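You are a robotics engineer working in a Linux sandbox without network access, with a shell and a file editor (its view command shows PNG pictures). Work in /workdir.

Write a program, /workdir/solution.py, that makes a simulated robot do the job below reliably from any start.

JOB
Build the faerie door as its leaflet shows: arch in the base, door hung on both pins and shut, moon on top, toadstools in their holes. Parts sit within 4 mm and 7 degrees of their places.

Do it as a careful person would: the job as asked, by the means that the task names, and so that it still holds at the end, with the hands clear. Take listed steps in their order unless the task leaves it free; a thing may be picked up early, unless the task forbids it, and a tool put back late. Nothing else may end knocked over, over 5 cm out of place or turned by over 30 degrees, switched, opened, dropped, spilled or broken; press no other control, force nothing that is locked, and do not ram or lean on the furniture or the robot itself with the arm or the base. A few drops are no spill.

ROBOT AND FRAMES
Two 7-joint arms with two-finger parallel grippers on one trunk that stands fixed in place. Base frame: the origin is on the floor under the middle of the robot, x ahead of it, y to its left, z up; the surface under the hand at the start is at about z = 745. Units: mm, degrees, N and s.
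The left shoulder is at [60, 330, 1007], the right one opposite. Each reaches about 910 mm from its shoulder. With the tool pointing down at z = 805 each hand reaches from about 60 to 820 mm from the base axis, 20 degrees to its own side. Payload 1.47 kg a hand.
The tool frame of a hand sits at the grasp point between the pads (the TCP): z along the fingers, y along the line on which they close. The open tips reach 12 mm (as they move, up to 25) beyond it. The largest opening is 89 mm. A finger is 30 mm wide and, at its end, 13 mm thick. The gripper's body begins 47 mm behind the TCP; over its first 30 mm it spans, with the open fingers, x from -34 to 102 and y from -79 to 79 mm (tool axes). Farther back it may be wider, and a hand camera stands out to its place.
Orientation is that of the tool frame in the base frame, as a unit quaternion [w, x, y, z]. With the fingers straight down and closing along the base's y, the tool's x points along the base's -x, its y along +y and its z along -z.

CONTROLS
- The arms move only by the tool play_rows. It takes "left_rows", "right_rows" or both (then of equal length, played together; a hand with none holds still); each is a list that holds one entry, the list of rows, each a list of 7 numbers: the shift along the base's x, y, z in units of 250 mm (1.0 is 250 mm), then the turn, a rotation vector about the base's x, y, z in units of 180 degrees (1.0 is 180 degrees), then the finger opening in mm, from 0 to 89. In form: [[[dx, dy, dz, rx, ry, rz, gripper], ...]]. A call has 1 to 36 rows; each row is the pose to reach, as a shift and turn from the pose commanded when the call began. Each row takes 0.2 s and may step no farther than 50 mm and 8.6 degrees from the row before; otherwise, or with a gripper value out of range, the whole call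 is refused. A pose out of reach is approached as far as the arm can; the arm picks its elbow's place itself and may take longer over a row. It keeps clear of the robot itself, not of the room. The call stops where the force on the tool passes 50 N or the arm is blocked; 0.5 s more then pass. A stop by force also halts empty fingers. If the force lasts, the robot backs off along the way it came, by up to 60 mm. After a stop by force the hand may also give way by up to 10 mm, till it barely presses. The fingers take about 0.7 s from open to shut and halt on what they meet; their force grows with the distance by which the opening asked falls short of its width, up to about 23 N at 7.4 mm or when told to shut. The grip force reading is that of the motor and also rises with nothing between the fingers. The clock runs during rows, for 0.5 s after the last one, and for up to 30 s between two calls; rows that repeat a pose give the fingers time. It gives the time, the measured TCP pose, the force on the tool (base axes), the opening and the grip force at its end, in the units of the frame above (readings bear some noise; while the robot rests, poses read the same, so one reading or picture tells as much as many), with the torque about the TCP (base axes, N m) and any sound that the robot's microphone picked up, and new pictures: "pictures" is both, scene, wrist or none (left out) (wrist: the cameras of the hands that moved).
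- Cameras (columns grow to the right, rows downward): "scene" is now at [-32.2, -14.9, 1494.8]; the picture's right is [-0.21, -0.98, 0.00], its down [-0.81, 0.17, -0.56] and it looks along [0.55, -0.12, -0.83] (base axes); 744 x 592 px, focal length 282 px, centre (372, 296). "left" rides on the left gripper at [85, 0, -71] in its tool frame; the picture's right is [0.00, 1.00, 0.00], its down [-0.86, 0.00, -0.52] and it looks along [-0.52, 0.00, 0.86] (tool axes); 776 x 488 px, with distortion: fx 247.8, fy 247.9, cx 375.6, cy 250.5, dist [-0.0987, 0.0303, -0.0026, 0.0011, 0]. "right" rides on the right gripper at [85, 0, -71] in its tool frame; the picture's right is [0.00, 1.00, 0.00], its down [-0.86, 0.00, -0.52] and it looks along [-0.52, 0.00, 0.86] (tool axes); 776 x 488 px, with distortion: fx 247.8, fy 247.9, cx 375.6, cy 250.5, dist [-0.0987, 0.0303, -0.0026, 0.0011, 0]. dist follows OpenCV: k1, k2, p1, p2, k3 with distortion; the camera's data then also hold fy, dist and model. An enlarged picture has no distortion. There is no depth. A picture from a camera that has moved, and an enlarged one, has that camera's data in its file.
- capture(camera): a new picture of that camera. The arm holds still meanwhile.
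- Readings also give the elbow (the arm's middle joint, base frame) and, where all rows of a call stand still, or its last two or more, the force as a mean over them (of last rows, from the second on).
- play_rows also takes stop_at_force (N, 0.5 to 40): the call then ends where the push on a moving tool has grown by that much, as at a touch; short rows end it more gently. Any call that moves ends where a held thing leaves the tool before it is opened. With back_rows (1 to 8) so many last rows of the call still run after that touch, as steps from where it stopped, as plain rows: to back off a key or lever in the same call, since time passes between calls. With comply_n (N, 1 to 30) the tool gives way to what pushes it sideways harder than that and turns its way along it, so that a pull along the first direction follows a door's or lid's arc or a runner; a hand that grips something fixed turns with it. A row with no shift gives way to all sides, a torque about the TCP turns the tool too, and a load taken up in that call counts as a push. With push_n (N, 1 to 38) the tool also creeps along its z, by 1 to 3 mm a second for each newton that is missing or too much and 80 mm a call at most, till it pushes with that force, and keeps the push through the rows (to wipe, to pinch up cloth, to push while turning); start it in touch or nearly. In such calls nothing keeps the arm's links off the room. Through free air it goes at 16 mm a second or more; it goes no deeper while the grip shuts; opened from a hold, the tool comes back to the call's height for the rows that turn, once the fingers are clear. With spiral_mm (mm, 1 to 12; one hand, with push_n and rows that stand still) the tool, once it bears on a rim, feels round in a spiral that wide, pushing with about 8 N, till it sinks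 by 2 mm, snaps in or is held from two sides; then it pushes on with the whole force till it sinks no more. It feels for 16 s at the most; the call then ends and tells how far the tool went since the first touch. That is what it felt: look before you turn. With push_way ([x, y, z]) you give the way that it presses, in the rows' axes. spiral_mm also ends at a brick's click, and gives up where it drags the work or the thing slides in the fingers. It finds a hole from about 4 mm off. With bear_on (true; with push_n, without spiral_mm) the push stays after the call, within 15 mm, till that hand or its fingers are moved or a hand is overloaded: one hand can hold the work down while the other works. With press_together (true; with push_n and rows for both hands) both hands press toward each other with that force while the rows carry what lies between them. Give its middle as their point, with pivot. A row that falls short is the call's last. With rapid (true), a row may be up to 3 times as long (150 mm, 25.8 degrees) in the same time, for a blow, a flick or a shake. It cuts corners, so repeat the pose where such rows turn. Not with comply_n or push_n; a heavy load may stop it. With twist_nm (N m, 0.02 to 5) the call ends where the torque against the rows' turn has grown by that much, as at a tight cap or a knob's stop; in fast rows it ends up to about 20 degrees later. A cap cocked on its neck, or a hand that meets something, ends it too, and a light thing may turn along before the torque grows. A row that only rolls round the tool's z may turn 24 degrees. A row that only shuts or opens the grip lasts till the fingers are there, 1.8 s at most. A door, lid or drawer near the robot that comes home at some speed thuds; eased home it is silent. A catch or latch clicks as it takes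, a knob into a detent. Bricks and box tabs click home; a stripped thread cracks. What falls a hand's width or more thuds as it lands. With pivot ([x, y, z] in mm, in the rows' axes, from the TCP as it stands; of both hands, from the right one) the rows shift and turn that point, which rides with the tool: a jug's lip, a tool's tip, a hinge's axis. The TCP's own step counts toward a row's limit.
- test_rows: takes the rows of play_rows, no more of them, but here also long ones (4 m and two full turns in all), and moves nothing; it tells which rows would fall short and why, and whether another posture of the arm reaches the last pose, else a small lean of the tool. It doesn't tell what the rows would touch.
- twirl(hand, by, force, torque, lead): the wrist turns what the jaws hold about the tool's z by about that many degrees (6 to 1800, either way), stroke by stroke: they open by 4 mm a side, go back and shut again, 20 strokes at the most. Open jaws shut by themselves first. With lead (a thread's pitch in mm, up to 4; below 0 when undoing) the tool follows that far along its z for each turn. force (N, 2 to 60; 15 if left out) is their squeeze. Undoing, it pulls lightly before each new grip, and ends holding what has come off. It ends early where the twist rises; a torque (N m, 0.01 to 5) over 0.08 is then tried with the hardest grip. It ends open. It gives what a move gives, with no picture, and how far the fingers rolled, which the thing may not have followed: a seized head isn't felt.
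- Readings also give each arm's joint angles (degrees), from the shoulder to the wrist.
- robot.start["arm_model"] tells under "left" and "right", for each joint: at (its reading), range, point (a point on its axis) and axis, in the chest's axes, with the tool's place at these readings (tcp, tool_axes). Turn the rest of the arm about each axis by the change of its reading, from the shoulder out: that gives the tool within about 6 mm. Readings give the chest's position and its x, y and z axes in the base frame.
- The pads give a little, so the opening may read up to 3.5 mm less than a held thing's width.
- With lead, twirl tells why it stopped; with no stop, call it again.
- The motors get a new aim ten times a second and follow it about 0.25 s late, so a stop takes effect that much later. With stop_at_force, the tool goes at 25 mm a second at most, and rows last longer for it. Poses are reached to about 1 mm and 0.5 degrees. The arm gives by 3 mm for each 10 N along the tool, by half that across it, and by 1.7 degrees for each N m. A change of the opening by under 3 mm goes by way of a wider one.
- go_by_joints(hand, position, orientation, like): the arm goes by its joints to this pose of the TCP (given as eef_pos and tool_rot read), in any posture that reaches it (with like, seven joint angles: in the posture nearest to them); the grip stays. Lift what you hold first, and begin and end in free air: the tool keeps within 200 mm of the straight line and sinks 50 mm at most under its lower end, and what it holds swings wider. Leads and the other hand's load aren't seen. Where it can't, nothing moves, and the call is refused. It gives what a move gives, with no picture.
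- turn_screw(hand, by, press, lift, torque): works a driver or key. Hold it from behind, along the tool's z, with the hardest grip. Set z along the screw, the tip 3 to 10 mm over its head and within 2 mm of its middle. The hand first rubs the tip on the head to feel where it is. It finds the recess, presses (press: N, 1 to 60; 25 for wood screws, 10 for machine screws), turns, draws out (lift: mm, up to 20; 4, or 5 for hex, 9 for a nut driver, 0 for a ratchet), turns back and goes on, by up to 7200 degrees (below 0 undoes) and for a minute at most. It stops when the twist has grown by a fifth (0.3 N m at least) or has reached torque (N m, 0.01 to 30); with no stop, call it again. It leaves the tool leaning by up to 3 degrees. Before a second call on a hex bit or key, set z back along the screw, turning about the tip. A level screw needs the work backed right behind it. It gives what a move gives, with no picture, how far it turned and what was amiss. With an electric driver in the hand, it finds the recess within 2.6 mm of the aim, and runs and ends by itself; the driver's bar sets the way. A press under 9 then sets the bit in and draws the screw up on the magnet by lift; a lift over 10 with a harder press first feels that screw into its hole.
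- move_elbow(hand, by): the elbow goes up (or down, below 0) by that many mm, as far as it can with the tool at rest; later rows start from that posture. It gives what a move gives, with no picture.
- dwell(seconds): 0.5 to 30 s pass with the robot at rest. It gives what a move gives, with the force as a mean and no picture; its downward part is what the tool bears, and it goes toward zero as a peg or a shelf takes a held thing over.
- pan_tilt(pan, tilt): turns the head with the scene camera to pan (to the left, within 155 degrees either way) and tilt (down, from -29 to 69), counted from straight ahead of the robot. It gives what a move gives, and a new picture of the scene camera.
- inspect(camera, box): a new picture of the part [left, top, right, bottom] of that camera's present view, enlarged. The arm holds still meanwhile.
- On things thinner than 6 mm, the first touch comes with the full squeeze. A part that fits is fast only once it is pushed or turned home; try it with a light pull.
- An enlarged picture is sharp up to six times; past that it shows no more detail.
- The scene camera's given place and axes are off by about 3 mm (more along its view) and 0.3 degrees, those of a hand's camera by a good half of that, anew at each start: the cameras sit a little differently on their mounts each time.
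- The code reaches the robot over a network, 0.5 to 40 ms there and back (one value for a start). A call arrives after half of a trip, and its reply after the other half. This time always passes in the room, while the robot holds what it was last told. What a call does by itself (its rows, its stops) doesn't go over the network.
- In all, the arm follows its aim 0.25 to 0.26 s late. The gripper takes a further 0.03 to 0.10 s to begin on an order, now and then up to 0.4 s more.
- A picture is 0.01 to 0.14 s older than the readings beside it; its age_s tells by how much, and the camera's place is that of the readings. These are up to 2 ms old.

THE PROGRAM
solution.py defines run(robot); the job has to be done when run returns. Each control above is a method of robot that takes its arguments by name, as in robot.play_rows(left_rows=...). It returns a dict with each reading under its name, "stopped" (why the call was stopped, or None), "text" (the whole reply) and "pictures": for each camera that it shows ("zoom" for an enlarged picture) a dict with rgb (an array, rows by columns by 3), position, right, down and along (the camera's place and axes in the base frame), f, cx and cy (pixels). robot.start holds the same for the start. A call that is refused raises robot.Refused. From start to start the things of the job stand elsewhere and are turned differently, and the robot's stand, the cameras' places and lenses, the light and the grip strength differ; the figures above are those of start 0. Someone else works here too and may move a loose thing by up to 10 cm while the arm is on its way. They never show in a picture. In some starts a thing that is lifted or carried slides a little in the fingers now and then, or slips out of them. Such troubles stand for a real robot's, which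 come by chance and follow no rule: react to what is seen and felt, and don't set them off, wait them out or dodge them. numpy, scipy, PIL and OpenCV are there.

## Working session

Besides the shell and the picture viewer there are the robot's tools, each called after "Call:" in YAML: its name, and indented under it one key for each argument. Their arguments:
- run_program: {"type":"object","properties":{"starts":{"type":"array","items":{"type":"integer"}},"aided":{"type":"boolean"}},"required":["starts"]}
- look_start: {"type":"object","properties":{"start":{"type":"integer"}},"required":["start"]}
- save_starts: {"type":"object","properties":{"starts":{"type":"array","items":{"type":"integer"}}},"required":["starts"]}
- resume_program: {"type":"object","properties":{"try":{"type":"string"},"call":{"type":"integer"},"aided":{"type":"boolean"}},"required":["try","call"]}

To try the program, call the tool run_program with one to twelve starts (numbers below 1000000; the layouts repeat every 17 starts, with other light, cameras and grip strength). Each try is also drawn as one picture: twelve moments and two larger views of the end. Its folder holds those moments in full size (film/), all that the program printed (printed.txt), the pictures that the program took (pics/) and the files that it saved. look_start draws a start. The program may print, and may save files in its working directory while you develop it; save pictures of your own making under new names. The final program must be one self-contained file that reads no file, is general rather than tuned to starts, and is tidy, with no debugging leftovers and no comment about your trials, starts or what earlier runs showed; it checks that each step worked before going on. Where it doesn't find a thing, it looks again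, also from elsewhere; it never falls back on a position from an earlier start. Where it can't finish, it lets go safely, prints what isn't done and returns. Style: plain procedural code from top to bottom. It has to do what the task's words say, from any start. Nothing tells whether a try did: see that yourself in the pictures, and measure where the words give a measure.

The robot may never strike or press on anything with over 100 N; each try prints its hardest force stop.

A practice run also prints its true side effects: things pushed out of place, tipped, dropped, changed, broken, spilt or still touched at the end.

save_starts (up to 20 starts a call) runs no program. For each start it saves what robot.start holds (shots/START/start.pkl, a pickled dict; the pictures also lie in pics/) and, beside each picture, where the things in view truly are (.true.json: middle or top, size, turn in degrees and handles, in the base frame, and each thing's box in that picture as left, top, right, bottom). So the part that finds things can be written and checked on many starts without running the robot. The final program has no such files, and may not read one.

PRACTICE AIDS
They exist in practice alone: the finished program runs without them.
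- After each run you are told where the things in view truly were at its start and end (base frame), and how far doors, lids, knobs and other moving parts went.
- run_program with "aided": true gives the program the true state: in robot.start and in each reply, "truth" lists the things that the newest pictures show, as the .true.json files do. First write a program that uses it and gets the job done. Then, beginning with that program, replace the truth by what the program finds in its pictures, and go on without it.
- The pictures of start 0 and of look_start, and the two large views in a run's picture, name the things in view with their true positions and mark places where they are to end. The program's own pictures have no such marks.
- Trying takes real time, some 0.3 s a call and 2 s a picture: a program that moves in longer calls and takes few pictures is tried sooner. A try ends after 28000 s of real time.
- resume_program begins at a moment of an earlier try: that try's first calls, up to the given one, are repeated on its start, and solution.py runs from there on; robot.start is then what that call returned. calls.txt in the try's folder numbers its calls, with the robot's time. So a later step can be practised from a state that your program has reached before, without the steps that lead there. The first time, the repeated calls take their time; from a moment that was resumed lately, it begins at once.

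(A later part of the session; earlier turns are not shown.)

```bash
cd /workdir; cat dev/src/40_arms* ; cat dev/src/70_job*
```

```text
# ---------------------------------------------------------------- arms

HANDS = ('left', 'right')
DOWN = np.diag([-1.0, 1, -1])
# An idle hand waits here, out of the way and with its camera on the work.
PARKED = dict(left=pose((390, 400, 1170), turn(Z, -75) @ DOWN @ turn(Y, -38)),
              right=pose((370, -330, 1170), turn(Z, 55) @ DOWN @ turn(Y, -36)))
LOWEST_JOINTS = np.array([-170, -110, -1, 15, -165, 14, -167])
HIGHEST_JOINTS = np.array([170, 110, 1, 163, 165, 160, 167])
# How near a hand may come to each thing.
MARGINS = dict(table=0.7, board=0.7, base=1, arch=1, door=2, moon=3, red=3, purple=3, leaflet=6, tray=7,
               clutter=0, wall=0, bounds=0, unknown=0)

STATE = {}  # the robot, and its newest readings
GRIP = {}   # the opening last asked of each hand
HELD = {}   # for a hand that holds a part: its name, and its pose in the tool frame
WORLD = {}  # the pose of each thing and zone


class Setback(Exception):
    """A step did not go as planned."""


def command(control, **arguments):
    try:
        reply = getattr(STATE['robot'], control)(**arguments)
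    except STATE['robot'].Refused as refusal:
        raise Setback(f'{control} was refused: {refusal}')
    STATE.update(reply)
    return reply


def tool(hand):
    w, x, y, z = STATE[hand + '_tool_rot']
    return pose(STATE[hand + '_eef_pos'], Rotation.from_quat([x, y, z, w]).as_matrix())


def joints(hand):
    return np.array(STATE[hand + '_joint angles'], float)


def other_hand(hand):
    return HANDS[hand == 'left']


def forward(hand, q):
    """The tool's pose, and a point on and the direction of each joint's axis."""
    model = STATE['arm_model'][hand]
    R, p = np.array(STATE['chest axes'], float).T, np.array(STATE['chest position'], float)
    points, axes = [], []
    for point, axis, change in zip(np.array(model['point']), np.array(model['axis']), q - model['at']):
        points.append(R @ point + p)
        axes.append(R @ axis)
        R = R @ turn(axis, change)
        p = points[-1] - R @ point
    return pose(R @ model['tcp'] + p, R @ np.array(model['tool_axes']).T), np.array(points), np.array(axes)


def shoulder(hand):
    return STATE['chest position'] + np.array(STATE['arm_model'][hand]['point'][0]) @ STATE['chest axes']


def solve(hand, T, q):
    """Joint angles near q that bring the tool to T with the elbow upright, or None."""
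    free = np.array([1, 1, 0, 1, 1, 1, 1])
    q = q * free + (q[2], 0, 0, 0, 0, 0, 0)
    for _ in range(20):
        now, points, axes = forward(hand, q)
        error = np.r_[(T[:3, 3] - now[:3, 3]) / 300, cv2.Rodrigues(T[:3, :3] @ now[:3, :3].T)[0].ravel()]
        if np.linalg.norm(error) < 0.003:
            return q
        J = np.r_[np.cross(axes, now[:3, 3] - points).T / 300, axes.T] * free
        step = J.T @ np.linalg.solve(J @ J.T + 0.002 * np.eye(6), error)
        q = q + np.degrees(step) * min(1, 0.5 / abs(step).max())
    return None


def posture(hand, T, near=None):
    """Like solve, but within the joints' ranges, or at least no farther out of them than near."""
    if near is None:
        _, points, axes = forward(hand, np.zeros(7))
        x, y, _ = apply(T, (0, 0, -250)) - points[0]
        near = np.array([np.degrees(np.arctan2(y, x)) * axes[0, 2], 0, 0, 105, 0, 75, 0])
        now, _, axes = forward(hand, near)
        twist = now[:3, :3].T @ T[:3, :3]
        spin = np.degrees(np.arctan2(twist[1, 0] - twist[0, 1], twist[0, 0] + twist[1, 1])) * (axes[6] @ now[:3, 2])
        q = solve(hand, T, near + (0, 0, 0, 0, 0, 0, spin))
        q = q if q is None else (q + 180) % 360 - 180
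    else:
        q = solve(hand, T, near)
    lowest, highest = np.minimum(LOWEST_JOINTS, near - 1), np.maximum(HIGHEST_JOINTS, near + 1)
    return q if q is not None and (q > lowest).all() and (q < highest).all() else None


def arm_balls(hand, q):
    """Centres and radii of balls that cover the forearm and wrist (the first eight), the upper arm and the hand."""
    T, points, _ = forward(hand, q)
    forearm = [points[3] + share * (points[5] - points[3]) for share in np.linspace(0, 1, 6)]
    wrist = apply(T, [(0, 0, -265), (0, 0, -200)])
    rest = [points[1], (points[1] + points[3]) / 2, *apply(T, [(0, 0, -90), (75, 0, -90), (0, 0, -10)])]
    return np.array([*forearm, *wrist, *rest]), np.array([80, 75, 70, 65, 65, 65, 60, 55, 80, 75, 95, 45, 65])


@lru_cache(maxsize=None)
def parked_balls(hand):
    return arm_balls(hand, posture(hand, PARKED[hand]))


def room(hand, T, q, opening, load=None, ignore=(), extra=0):
    """How many mm the arm, the hand and its load have to spare, up to 25. Loose parts get an extra margin."""
    fingers, (balls, radii) = hand_shape(round(opening)), arm_balls(hand, q)
    theirs, their_radii = parked_balls(other_hand(hand))
    spare = (np.linalg.norm(balls[:, None] - theirs, axis=2) - radii[:, None] - their_radii).min()
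    own = apply(T, fingers['points'])
    carried = apply(T @ load[1], SHAPES[load[0]]['points']) if load else np.zeros((0, 3))
    for name, place in WORLD.items():
        shape = SHAPES[name]
        if name in ignore or spare < 0:
            continue
        gap = min(least_gap(shape, place, carried), (gaps(shape, apply(inverse(place), balls[:8])) - radii[:8]).min())
        if shape['radius'] < 100:
            gap = min(gap, least_gap(fingers, T, apply(place, shape['points'])))
        else:
            gap = min(gap, least_gap(shape, place, own))
        spare = min(spare, gap - MARGINS[name] - extra * (name in ('moon', 'red', 'purple')))
    return min(spare, 25.0)


def line(A, B, step=25.0, degrees=7.0):
    distance, turned = apart(A, B)
    count = int(max(distance / step, turned / degrees)) + 1
    return [between(A, B, (i + 1) / count) for i in range(count)]


def route(hand, start, q0, end, q1, opening, load=None):
    """A low path with room to spare between two poses: up, across and down. None if there is none."""
    first, last = (dict(T=T, q=q, spare=room(hand, T, q, opening, load), cost=0) for T, q in ((start, q0), (end, q1)))

    def walk(poses, q, wanted):
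        for T in poses:
            before, q = q, posture(hand, T, q)
            if q is None or abs(q - before).max() > 30:
                return None
            spare = room(hand, T, q, opening, load)
            if spare < wanted(T):
                return None
        return dict(T=T, q=q, spare=spare)

    def tops(foot):
        found = [foot]
        for inward in (0, 0.5):
            way, top = Z + inward * unit((shoulder(hand) - foot['T'][:3, 3]) * (1, 1, 0)), foot
            for rise in (30, 65, 110, 160, 220, 290):
                poses = line(top['T'], shifted(foot['T'], rise * way))
                top = walk(poses, top['q'], lambda T: min(foot['spare'] - 1.5, 6))
                if top is None or top['T'][2, 3] > 1200:
                    break
                found.append(dict(top, cost=rise * (1 + inward)))
        return found

    def across(a, b):
        def wanted(T):
            return min([16] + [top['spare'] - 1.5 + 0.15 * np.linalg.norm((T - top['T'])[:3, 3]) for top in (a, b)])
        count = int(max(apart(a['T'], b['T'])[0] / 25, abs(b['q'] - a['q']).sum() / 7)) + 1
        qs = np.linspace(a['q'], b['q'], count + 1)[1:]
        points = np.linspace(a['T'][:3, 3], b['T'][:3, 3], count + 1)[1:]
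        poses = [pose(p, forward(hand, q)[0][:3, :3]) for p, q in zip(points[:-1], qs)] + [b['T']]
        likely = all(walk([poses[i]], qs[i], wanted) for i in {count // 2, count // 4, 3 * count // 4})
        return poses if likely and walk(poses, a['q'], wanted) else None

    direct = min(first['spare'], last['spare']) > 6 and across(first, last)
    if direct:
        return direct
    pairs = product(tops(first), tops(last))
    for a, b in sorted(pairs, key=lambda pair: sum(top['cost'] - 12 * min(top['spare'], 16) for top in pair)):
        poses = across(a, b)
        if poses:
            return line(start, a['T'], 18) + [a['T']] + poses + [b['T']] + line(b['T'], end, 14)
    return None


def play(hand, poses, opening=None, **options):
    """Moves through the poses. Gives why it stopped early, or None."""
    GRIP[hand] = GRIP[hand] if opening is None else float(opening)
    for first in range(0, len(poses), 36):
        start = tool(hand)
        rows, last = [], start
        for T in poses[first:first + 36]:
            last = line(last, T, 48, 8.4)[0]
            rows.append([*((last[:3, 3] - start[:3, 3]) / 250).tolist(),
                         *(turn_vector(last[:3, :3] @ start[:3, :3].T) / 180).tolist(), GRIP[hand]])
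        reply = command('play_rows', **{hand + '_rows': [rows]}, **options)
        empty = 'left the tool' in str(reply['stopped']) or reply[hand + '_grip_width'] < 2
        if hand in HELD and GRIP[hand] == 0 and empty:
            raise Setback(f'the {HELD.pop(hand)[0]} left the fingers')
        if reply['stopped']:
            return reply['stopped']
    return None


def follow(hand, poses, opening=None):
    stopped = play(hand, poses + 3 * poses[-1:], opening)
    distance, turned = apart(tool(hand), poses[-1])
    if stopped or distance > 8 or turned > 4:
        raise Setback(f'the {hand} arm did not get there ({stopped})')


def settle(hand, T, **options):
    """A short straight move, corrected till the tool reads T as nearly as the joints allow."""
    for _ in range(3):
        stopped = play(hand, line(tool(hand), T, 4 if options else 12, 3), **options)
        distance, turned = apart(tool(hand), T)
        if stopped or (distance < 0.8 and turned < 0.5):
            return stopped
    return None


def feel(hand, T, step, force):
    """Goes straight to T in short steps, but no farther than a touch. Gives whether it touched."""
    return bool(play(hand, line(tool(hand), T, step, 2), stop_at_force=force))


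def swing(hand, T):
    """Goes to T by the joints, with the elbow upright. For free air only."""
    x, y, z, w = Rotation.from_matrix(T[:3, :3]).as_quat().tolist()
    like = posture(hand, T)
    command('go_by_joints', hand=hand, position=T[:3, 3].tolist(), orientation=[w, x, y, z],
            like=(joints(hand) if like is None else like).tolist())


def parked(hand):
    return max(apart(tool(hand), PARKED[hand])) < 10


def way_to(hand, T, opening):
    """How the hand and its load get to T: the pose to swing out to if it is parked, and the path on; or None."""
    q1, load, start = posture(hand, T), HELD.get(hand), tool(hand)
    if q1 is None:
        return None
    if parked(hand):
        ready = posture(hand, pose((440, 110 if hand == 'left' else -110, WORLD['table'][2, 3] + 340), DOWN))
        q0 = np.r_[ready[:6], q1[6]]
        start = forward(hand, q0)[0]
    else:
        q0 = solve(hand, start, joints(hand))
    width = STATE[hand + '_grip_width'] if load else opening
    poses = route(hand, start, joints(hand) if q0 is None else q0, T, q1, width, load)
    return poses and (start, poses)


def travel(hand, T, opening=89):
    """Takes the hand and its load to T, with the other arm out of the way. Gives whether there was a clear path."""
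    way = way_to(hand, T, opening)
    if way:
        park(other_hand(hand))
        if parked(hand):
            swing(hand, way[0])
        follow(hand, way[1], None if hand in HELD else opening)
        sag = forward(hand, posture(hand, T))[1][3, 2] - forward(hand, joints(hand))[1][3, 2]
        if sag > 35:
            command('move_elbow', hand=hand, by=float(sag))
    return bool(way)


def go_up(hand):
    """Takes the hand up till it is over everything on the table, and towards its shoulder where it would not reach."""
    T, height = tool(hand), WORLD['table'][2, 3] + 270
    if T[2, 3] < height - 5:
        inward = unit((shoulder(hand) - T[:3, 3]) * (1, 1, 0))
        path = line(T, shifted(T, -min(height - T[2, 3], 30) * T[:3, 2]), 8)
        while path[-1][2, 3] < height - 5:
            steps = [shifted(path[-1], 20 * Z + mm * inward) for mm in (0, 10, 20, 30, 40)]
            postures = [solve(hand, step, joints(hand)) for step in steps]
            path.append(next((step for step, q in zip(steps, postures) if q is not None and q[3] > 40), steps[-1]))
        play(hand, path)


def park(hand):
    if not parked(hand):
        go_up(hand)
        swing(hand, PARKED[hand])


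# ---------------------------------------------------------------- handling parts

# The arch would rock along with a spiral, so its pins are felt for by taps at these offsets.
PROBES = [1.8 * turn(Z, bearing) @ X for bearing in (0, 180, 60, 240, 120, 300)]


def set_grip(hand, opening):
    play(hand, [tool(hand)] * 6, opening)


def take(hand, name, grasp):
    """Checks from just over the part that it is still there, then grips and lifts it."""
    clear = clear_of(name, grasp['T'])
    if not travel(hand, WORLD[name] @ clear, opened(grasp['width'])):
        raise Setback(f'there is no clear path to the {name}')
    T, sure = measure(name, WORLD[name], [photograph(hand, corners(name))], (4, 2, 1), (2, 2, 0.1, 0.1, 0.1, 1))
    if sure < 0.25 or np.linalg.norm(corners(name, T) - corners(name), axis=1).max() > 4:
        raise Setback(f'the {name} is not where it was')
    WORLD[name] = T
    settle(hand, T @ clear @ pose((0, 0, 10)))
    if feel(hand, T @ grasp['T'], 4, 4):
        play(hand, [tool(hand) @ pose((0, 0, -1))])
    elif apart(tool(hand), T @ grasp['T'])[0] > 0.8:
        settle(hand, T @ grasp['T'], stop_at_force=4)
    if apart(tool(hand), T @ grasp['T'])[0] < 4:
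        set_grip(hand, 0)
    if abs(STATE[hand + '_grip_width'] - grasp['width'] + 1) > 4:
        set_grip(hand, opened(grasp['width']))
        follow(hand, line(tool(hand), T @ clear, 8))
        raise Setback(f'the fingers did not close on the {name}')
    offset = (inverse(tool(hand)) @ WORLD.pop(name) @ grasp['T'])[:3, 3]
    HELD[hand] = name, shifted(inverse(grasp['T']), offset * (1, 0, 1))
    up = shifted(tool(hand), 25 * Z)
    follow(hand, line(tool(hand), up, 4) + line(up, shifted(tool(hand), (freed(name, T) - T)[:3, 3]), 6))


def side_views(hand, host, points):
    """Pictures from the head and the idle hand, each set right by the host in it."""
    around = np.vstack([points, corners(host).clip(points.min(axis=0) - 110, points.max(axis=0) + 110)])
    shots = [photograph(camera, around, 10) for camera in ('scene', other_hand(hand))]
    return [shot for shot in shots if align(shot, host, (5, 2.5, 1.5), 0.5)[1] > 0.25]


def measure_hold(hand, host):
    """Sees how the part sits in the fingers now; it may have slid or turned between the pads. Gives by how much."""
    name, hold = HELD[hand]
    frame, shape, before = tool(hand), SHAPES[name], tool(hand) @ hold
    shots = [photograph(hand, corners(name, before), 15)] + side_views(hand, host, corners(name, before))
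    doubt = (6, 0.7, 6, 3 if 'round' in shape else 0.7, 5, 0.7)
    Rs = np.array([turn(frame[:3, 1], spin) for spin in RANDOM.normal(0, 12, 200)])
    ps = frame[:3, 3] + Rs @ (before - frame)[:3, 3] + RANDOM.normal(0, 7, (200, 2)) @ frame[:3, [0, 2]].T
    guesses = climb(shape, Rs @ before[:3, :3], ps, shots, in_the_way(name), frame[:3, [0, 2]].T, frame[:3, [1]].T)
    found = [measure(name, guess, shots, (5, 2.5, 1.2, 1), doubt, frame[:3, :3])
             for guess in [before] + [T for T, _ in guesses]]
    T, sure = max(found, key=lambda candidate: candidate[1] - 0.004 * min(sum(apart(candidate[0], before)), 15))
    if sure > 0.2:
        HELD[hand] = name, inverse(frame) @ T
    return np.linalg.norm(corners(name, frame @ HELD[hand][1]) - corners(name, before), axis=1).max()


def host_in_place(hand, host):
    """A look from the carrying hand at what its part goes into. Gives whether that is still there."""
    if host != 'board':
        return measure_host(host, [photograph(hand, corners(host), 8)])
    around = apply(tool(hand) @ HELD[hand][1], list(product((-130, 130), (-130, 130), (0,))))
    measure_host(host, [photograph(hand, around, 8)])
    return True


def carrying(hand, T):
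    """The tool's pose that puts the held part at T."""
    return T @ inverse(HELD[hand][1])


def grasp_now(hand):
    return dict(T=inverse(HELD[hand][1]), width=STATE[hand + '_grip_width'])


def line_up(hand, goal):
    """Brings the part just over its seat, looking again after each large correction."""
    name, felt = HELD[hand][0], ('arch',) * (goal['host'] == 'arch')
    for _ in range(3):
        slid = measure_hold(hand, goal['host'])
        if slid < 3:
            break
        if slid > 8 and not can_put(hand, name, grasp_now(hand), goal, ignore=('clutter', *felt), extra=-2):
            raise Setback(f'the {name} has slid too far in the fingers')
        settle(hand, carrying(hand, raised(goal, 14, 1)), stop_at_force=5)
    if goal['aside'].any():
        feel(hand, carrying(hand, raised(goal, 11, 1)), 4, 5)
        feel(hand, carrying(hand, raised(goal, 11)), 4, 5)
        measure_hold(hand, goal['host'])
    settle(hand, carrying(hand, raised(goal, 4)), stop_at_force=5)


def lower(hand, goal, grope):
    """Lowers the part by touch; with grope, it feels round for the seat from the rim. Gives whether it went in."""
    name, host, depth = HELD[hand][0], goal['host'], goal['depth']
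    seat = carrying(hand, raised(goal, -depth))
    below = shifted(seat, -2.5 * Z)

    def height():
        return tool(hand)[2, 3] - seat[2, 3]

    feel(hand, below, 1.5, 3)
    if not depth:
        return True
    rough, grope = height() > 1.5, grope and abs(height() - depth) < 3
    if grope and host != 'arch':
        play(hand, [tool(hand)] * 2, push_n=5, spiral_mm=3, push_way=[0, 0, -1])
    for aside in PROBES if grope and host == 'arch' else ():
        if height() > depth - 3:
            up, over = shifted(tool(hand), 4 * Z), shifted(seat, aside + (height() + 4) * Z)
            play(hand, [up, up, over, over] + line(over, shifted(below, aside), 1.5), stop_at_force=3)
    if 1.5 < height() <= depth - 3:
        feel(hand, shifted(tool(hand), -(height() + 2.5) * Z), 1, 8)
    if rough:
        host_in_place(hand, host)
    measure_hold(hand, host)
    T = tool(hand) @ HELD[hand][1]
    return on_pins(T) if goal['aside'].any() else sits(name, T, goal)


def lift_out(hand, goal):
    up = shifted(tool(hand), Z * max(carrying(hand, raised(goal, 10))[2, 3] - tool(hand)[2, 3], 3))
    follow(hand, line(tool(hand), up, 3) + line(up, carrying(hand, raised(goal, 14, 1)), 4, 2))


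def let_go(hand):
    name, hold = HELD.pop(hand)
    WORLD[name] = tool(hand) @ hold
    set_grip(hand, opened(STATE[hand + '_grip_width']))
    follow(hand, line(tool(hand), WORLD[name] @ clear_of(name, inverse(hold)), 8))


def put(hand, goal):
    """Carries the held part to a goal and seats it there."""
    name, host = HELD[hand][0], goal['host']
    for attempt in range(5):
        over = carrying(hand, raised(goal, 22, 1))
        if apart(tool(hand), over)[0] > 15 and not travel(hand, over):
            raise Setback(f'there is no clear path for the {name}')
        if not host_in_place(hand, host):
            if not locate(host) or (host in PARTS and not at_home(host)):
                raise Setback(f'the {host} is not in its place')
            continue
        line_up(hand, goal)
        if lower(hand, goal, attempt > 0):
            return let_go(hand)
        lift_out(hand, goal)
    raise Setback(f'the {name} does not go in')


def put_down(hand):
    """Frees the hand safely: the part goes back to a stand or onto the board, or else straight down."""
    (name, hold), grasp = HELD[hand], grasp_now(hand)
    goals = sum(beds(name, tool(hand) @ hold), stands(name))
    goals.sort(key=lambda goal: lean_cost(raised(goal, 0) @ grasp['T']) + goal['cost'])
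    goal = next((goal for goal in goals if can_put(hand, name, grasp, goal)), None)
    try:
        if goal:
            put(hand, goal)
    finally:
        if hand in HELD:
            height = corners(name, tool(hand) @ HELD[hand][1])[:, 2].min() - WORLD['table'][2, 3]
            feel(hand, shifted(tool(hand), -height * Z), 3, 4)
            let_go(hand)


def shove(name):
    """Slides a part that cannot be gripped where it lies to a more open place."""
    for hand, behind, shift in () if standing(name) else shoves(name):
        if travel(hand, behind @ pose((0, 0, -60)), 0):
            settle(hand, behind @ pose((0, 0, -50)))
            if not feel(hand, behind, 4, 4):
                feel(hand, shifted(behind, shift + 5 * unit(shift)), 4, 5)
                WORLD[name] = shifted(WORLD[name], (tool(hand) - behind)[:3, 3] - 5 * unit(shift))
            off = shifted(tool(hand), -3 * unit(shift))
            return follow(hand, [off] + line(off, off @ pose((0, 0, -60)), 10))
    raise Setback(f'there is no way to move the {name}')


def door_pushes():
    """Ways to push the door with the closed fingers, all the way or else half of it.

    Gives the hand, the door's angles on the way, and the tool's pose on the door.
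    """
    start, fingers = max(door_angle(), 0), hand_shape(0)['corners']
    whole = np.r_[np.arange(start + 12, 12, -4), np.arange(12, -3.1, -1.5)]
    hands = sorted(HANDS, key=lambda hand: hand != nearest_hand(WORLD['door'][:3, 3]))
    for angles, spins in product((whole, whole[whole > start / 2]), ((90, -90), (0, 180))):
        for away, along, spin in product((10, 25, 0, 40), (0, 20, -20, 35, -35), spins):
            R = turn(X, away) @ turn(Y, along) @ turn(Z, spin) @ DOWN
            tips = fingers[fingers[:, 2] > 10] @ R.T
            contact = pose((5 - tips[:, 0].mean(), -2.9 - tips[:, 1].max(), 88 - tips[:, 2].min()), R)
            path = [WORLD['arch'] @ hung(a) @ contact for a in angles]
            coming, going = ([shifted(T, height * Z) for height in (45, 22, 0)] for T in (path[0], path[-1]))
            for hand in hands:
                if can_pass(hand, coming, 0) and can_pass(hand, path[::2] + going[::-1], 0, ignore=('door',)):
                    yield hand, angles, contact


def shut_door():
    """Eases the door shut, which also sets a forward leaning arch upright."""
    for hand, angles, contact in door_pushes():
        arches = [WORLD['arch'] if a > 12 else upright(WORLD['arch']) for a in angles]
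        sweep = [arch @ hung(a) @ contact for arch, a in zip(arches, angles)]
        if travel(hand, shifted(sweep[0], 45 * Z), 0):
            if not feel(hand, sweep[0], 5, 5):
                play(hand, sweep, stop_at_force=4)
                WORLD.update(arch=arches[-1], door=arches[-1] @ hung(max(angles[-1], 0)))
            off = shifted(tool(hand), -10 * (tool(hand) @ inverse(contact))[:3, 1])
            return follow(hand, line(tool(hand), off, 4) + line(off, shifted(off, 45 * Z), 10))
    raise Setback('no hand can reach the front of the door')


# ---------------------------------------------------------------- the job

def done(name, ajar=2.5):
    """Whether a part is in its place, with the arch upright and the door open by less than ajar."""
    if not at_home(name):
        return False
    straight = name not in ('arch', 'door') or angle(WORLD['arch'][:3, 2], Z) < 1.5
    return straight and (name != 'door' or -4 < door_angle() < ajar)


def next_move(name, tried):
    """Home if that can be done; else to where the part is easier to take, or a neighbour out of its way.

    Gives the part to move, and the hand, grasp and goal for it; or None.
    """
    both_ends = np.vstack([corners(name), corners(name, raised(homes(name)[0], 0))])
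    if least_gap(SHAPES['tray'], WORLD['tray'], both_ends, 100) < 70:
        find_tray()
    plan = first_plan(name, ways_home(name) + ways_to_stand(name), tried)
    if plan:
        return name, *plan
    moved = [mover for mover, _, _ in tried]
    for mover in sorted([name] * (not standing(name)) + neighbours(name), key=moved.count):
        if mover != name and not locate(mover):
            continue
        plan = first_plan(mover, ways_to_stand(mover) * (mover != name) + ways_to_lie(mover), tried)
        if plan:
            return mover, *plan
    plan = plan_move(name, homes(name), tried, ignore=('clutter',))
    return plan and (name, *plan)


def recover():
    for hand in HANDS:
        try:
            if hand in HELD:
                put_down(hand)
            go_up(hand)
        except Setback as setback:
            print(setback)


def fit_part(name):
    """Does one step of the leaflet, and looks at the result. Gives whether it is done."""
    host, tried, pushes = homes(name)[0]['host'], [], 0
    for _ in range(14):
        try:
            if (host in PARTS and not at_home(host) and not fit_part(host)) or not locate(name):
                break
            if done(name, 1.3 if pushes < 2 else 2.5):
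                return True
            if name in ('arch', 'door') and at_home('door'):
                pushes += 1
                shut_door()
                continue
            move = next_move(name, tried)
            if move is None:
                shove(name)
                continue
            mover, hand, grasp, goal = move
            tried.append((mover, hand, grasp['kind']))
            take(hand, mover, grasp)
            put(hand, goal)
        except Setback as setback:
            print(f'{name}: {setback}')
            recover()
    return False


def prepare():
    """Parks the arms, finds everything and calibrates the cameras."""
    WORLD.update(table=pose((480, -40, 745)), wall=pose(), bounds=pose())
    for hand in sorted(HANDS, key=lambda hand: apart(tool(hand), PARKED[hand])[0]):
        park(hand)
    find_furniture()
    WORLD['unknown'] = WORLD['table']
    calibrate()
    WORLD.update({name: raised(stands(name)[0], -12) for name in ('arch', 'door')})
    WORLD['tray'] = pose(WORLD['board'][:3, 3] - 450 * Y, turn(Z, -90))  # as near as it can stand, till it is measured
    survey()


def unfinished():
    """A last look at the whole; gives the parts that are not as the leaflet shows."""
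    shots = close_views('arch', (25, 25, 25), 60)
    check_host('arch', shots)
    doubtful = []
    for name in PARTS:
        T, sure = measure(name, WORLD[name], shots, (4, 2, 1.5), (3,) * 6)
        WORLD[name] = T if sure > 0.3 else WORLD[name]
        if sure <= 0.3 or not done(name):
            doubtful.append(name)
    return doubtful


def touch_up():
    """Sets right what has shifted meanwhile, till a look at the whole shows nothing amiss. Gives what is not done."""
    for _ in range(3):
        doubtful = unfinished()
        left = [name for name in doubtful if not fit_part(name)]
        if left or not doubtful:
            break
    return left


def run(robot):
    STATE.update(robot.start, robot=robot)
    GRIP.update(left=89.0, right=89.0)
    MOUNT.update({hand: inverse(tool(hand)) @ camera_pose(robot.start['pictures'][hand]) for hand in HANDS})
    MOUNT['scene'] = pose()
    left = list(PARTS)
    try:
        prepare()
        while left and fit_part(left[0]):
            left.pop(0)
        if not left:
            left = touch_up()
        for hand in HANDS:
            park(hand)
    except Setback as setback:
        print(setback)
        recover()
    print('Not done: ' + ', '.join(left) if left else 'The faerie door is built.')
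```

```bash
cd /workdir; ls runs/028_start24 | head -20; sed -n 170,185p runs/028_start24/calls.txt | cut -c1-600; cat dev/src/90_dev*
```

```text
calls.txt
film
film.png
fits.pkl
log.txt
pics
printed.txt
shots
solution.py
170 382.3 s play_rows
171 383.0 s play_rows
172 384.5 s play_rows
173 386.4 s play_rows
174 389.0 s play_rows
175 390.2 s play_rows
176 390.9 s play_rows
177 392.6 s play_rows
178 393.4 s play_rows
179 394.1 s play_rows
180 395.5 s play_rows
181 396.2 s play_rows
182 396.9 s play_rows
183 398.2 s play_rows
184 398.9 s play_rows
185 399.7 s play_rows


# ======== development logging
import time as _time, pickle as _pickle, os as _os, json as _json, traceback as _tb
_LOG = open('log.txt', 'w', buffering=1)
_os.makedirs('shots', exist_ok=True)
_MOST = [620, 3600]
_D = dict(calls=0, depth=0, n=0, t0=_time.time())
np.set_printoptions(suppress=True, precision=1, linewidth=200)
def _d(x):
    if isinstance(x, np.ndarray) and x.shape == (4, 4):
        return f"<{x[0,3]:.1f},{x[1,3]:.1f},{x[2,3]:.1f} yaw{np.degrees(np.arctan2(x[1,0],x[0,0])):.1f} z({x[0,2]:.3f},{x[1,2]:.3f},{x[2,2]:.2f})>"
    if isinstance(x, dict):
        if 'rgb' in x: return f"#{x.get('n')}"
        if 'kind' in x: return f"grasp{x['kind']}c{x['cost']:.0f}{_d(x['T'])}"
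        if 'host' in x: return f"goal({x['host']}{_d(x['seat'])})"
        return '{' + ','.join(f'{k}={_d(v)}' for k, v in list(x.items())[:3]) + '}' if 'planes' not in x else 'shape'
    if isinstance(x, (list, tuple)): return '[' + ','.join(_d(v) for v in x[:6]) + (f'..{len(x)}' if len(x) > 6 else '') + ']'
    if isinstance(x, np.ndarray): return str(x) if x.size < 8 else f'arr{x.shape}'
    if isinstance(x, float): return f'{x:.2f}'
    return str(x)
def _log(*a): print(f"{_D['calls']:3d} {_time.time()-_D['t0']:4.0f}s " + ' ' * _D['depth'], *a, file=_LOG)
def _wrap(name, enter=True, nargs=3):
    f = globals()[name]
    def g(*a, **k):
        if enter: _log(name, *[_d(x) for x in a[:nargs]], k or '')
        _D['depth'] += 1; t = _time.time()
        try: r = f(*a, **k)
        except Setback as e:
            _log('!!', name, e); raise
        finally: _D['depth'] -= 1
        if not enter: _log(name, *[_d(x) for x in a[:nargs]], '->', _d(r), f'({_time.time()-t:.1f}s)')
        elif r is not None: _log(name, '->', _d(r))
        return r
    globals()[name] = g
for _n in 'take put lower let_go put_down shut_door shove locate survey calibration_views fit_part unfinished recover line_up'.split(): _wrap(_n, nargs=3)
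for _n in 'search search_flat plan_move door_angle next_move'.split(): _wrap(_n, False, 1)
_route = route
def route(*a, **k):
    t = _time.time(); r = _route(*a, **k)
    if r is None or _time.time() - t > 1.5: _log('route', _d(a[1]), _d(a[3]), r and len(r), f'{_time.time()-t:.1f}s')
    return r
_OFF = dict(base=(0,0,14),arch=(0,-6.3,81),door=(-8,-5,56.5),moon=(0,0,18),red=(0,0,38),purple=(0,0,29),board=(0,0,10.5),leaflet=(0,0,132.5),tray=(0,0,27.5))
_NAMES = {'mossy base':'base','stone arch':'arch','teal faerie door':'door','gold moon topper':'moon','red toadstool':'red','purple toadstool':'purple','faerie door project board':'board','door leaflet':'leaflet','laundry tray':'tray'}
def _truth(name, T):
    for t in _D.get('truth') or ():
        if _NAMES.get(t['name']) == name and T is not None and 'tilt' in t:
            return f"ERR{apply(T,_OFF[name])-t['centre']} tilt{angle(T[:3,2],Z):.1f}/{t['tilt']} yaw{(np.degrees(np.arctan2(T[1,0],T[0,0]))-t['yaw']+180)%360-180:.1f}"
    return ''
_measure = measure
def measure(name, T, shots, *a, **k):
    r = _measure(name, T, shots, *a, **k)
    import sys
    who = sys._getframe(1).f_code.co_name
    if who == '<listcomp>': who = sys._getframe(2).f_code.co_name
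    if who == 'measure_part': who = sys._getframe(2 + (sys._getframe(1).f_code.co_name == '<listcomp>')).f_code.co_name
    if who not in ('search', 'measure_hold', 'search_flat'):
        _log('measure', name, _d(shots), _d(r[0]), f'sure {r[1]:.2f} moved {np.array(apart(T, r[0]))}', _truth(name, r[0]))
        _pickle.dump((name, r[0], [s['n'] for s in shots], dict(WORLD)), open('fits.pkl', 'ab'))
    _D.setdefault('sures', []).append(round(r[1], 2))
    return r
_hold = measure_hold
def measure_hold(hand, host):
    name, G = HELD[hand]; _D['sures'] = []; _D['al'] = []
    change = _hold(hand, host); r = HELD[hand][1]
    _log('hold', name, f"#{_D['n']-2}", _D['al'], 'shift', r[:3,3]-G[:3,3], 'turn', turn_vector(r[:3,:3]@G[:3,:3].T), _D['sures'], _truth(name, tool(hand) @ r))
    _pickle.dump((name, tool(hand) @ r, [_D['n']-2, _D['n']-1, _D['n']], dict(WORLD)), open('fits.pkl', 'ab'))
    return change
_align = align
def align(shot, name, reaches, doubt):
    c, m = _align(shot, name, reaches, doubt)
    _D.setdefault('al', []).append(round(m, 2)); _pickle.dump(c, open(f"shots/{shot['n']}.align", 'wb'))
    if doubt > 1: _log('align', name, c[:3,3], turn_vector(c[:3,:3]).round(2).tolist(), round(m, 2))
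    return c, m
_photograph = photograph
def photograph(camera, *a, **k):
    s = _photograph(camera, *a, **k); _D['n'] += 1; s['n'] = _D['n']
    _pickle.dump(dict(jpg=cv2.imencode('.png', _D['raw'])[1], white=WHITE[camera], camera=s['camera'], f=s['f'], centre=s['centre'], cam=camera, mount=MOUNT[camera],
                      hands=[(round(STATE[h + '_grip_width']), tool(h)) for h in HANDS], world=dict(WORLD), links=[T for _, T in s['hands'][2:]], held=dict(HELD), truth=_D.get('truth')), open(f"shots/{s['n']}.pkl", 'wb'))
    return s
_command = command
def command(control, **k):
    _D['calls'] += 1
    if _D['calls'] > _MOST[0] or _time.time() - _D['t0'] > _MOST[1]: raise RuntimeError('dev guard')
    r = _command(control, **k)
    if control == 'inspect':
        _D['raw'] = r['pictures']['zoom']['rgb']; _D['truth'] = (r.get('truth') or []) + ([] if _D.get('tc') != STATE.get('clock_moved') else _D.get('truth') or []); _D['tc'] = STATE.get('clock_moved')
    else: STATE['clock_moved'] = _D['calls']
    if 'heard' in r.get('text', ''): _log('HEARD', r['text'][r['text'].index('heard'):][:60].split('\n')[0])
    return r
_play = play
def play(hand, poses, opening=None, **k):
    r = _play(hand, poses, opening, **k)
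    q = joints(hand); e = tool(hand)[:3,3] - poses[-1][:3,3]
    _log('play', hand[0], len(poses), _d(poses[-1]), 'e', e, f'{apart(tool(hand), poses[-1])[1]:.1f}', 'F', np.array(STATE[hand + '_wrist_force']), 'w', STATE[hand + '_grip_width'], 'q', q.round().astype(int), k.get('stop_at_force', ''), (r or '')[-60:].replace('; the commanded pose is now the measured one', ''), 'SPIRAL' if 'spiral_mm' in k else '')
    return r
_run = run
def run(robot):
    try: _run(robot)
    except Exception:
        _tb.print_exc(file=_LOG); print(_tb.format_exc()[-900:])
    for n in PARTS:
        try: _log('END', n, _d(inverse(WORLD[homes(n)[0]['host']]) @ WORLD[n]))
        except KeyError: pass
    print('calls', _D['calls'], 'pics', _D['n'], 'clock', STATE.get('clock'), 'real', round(_time.time() - _D['t0']))
```

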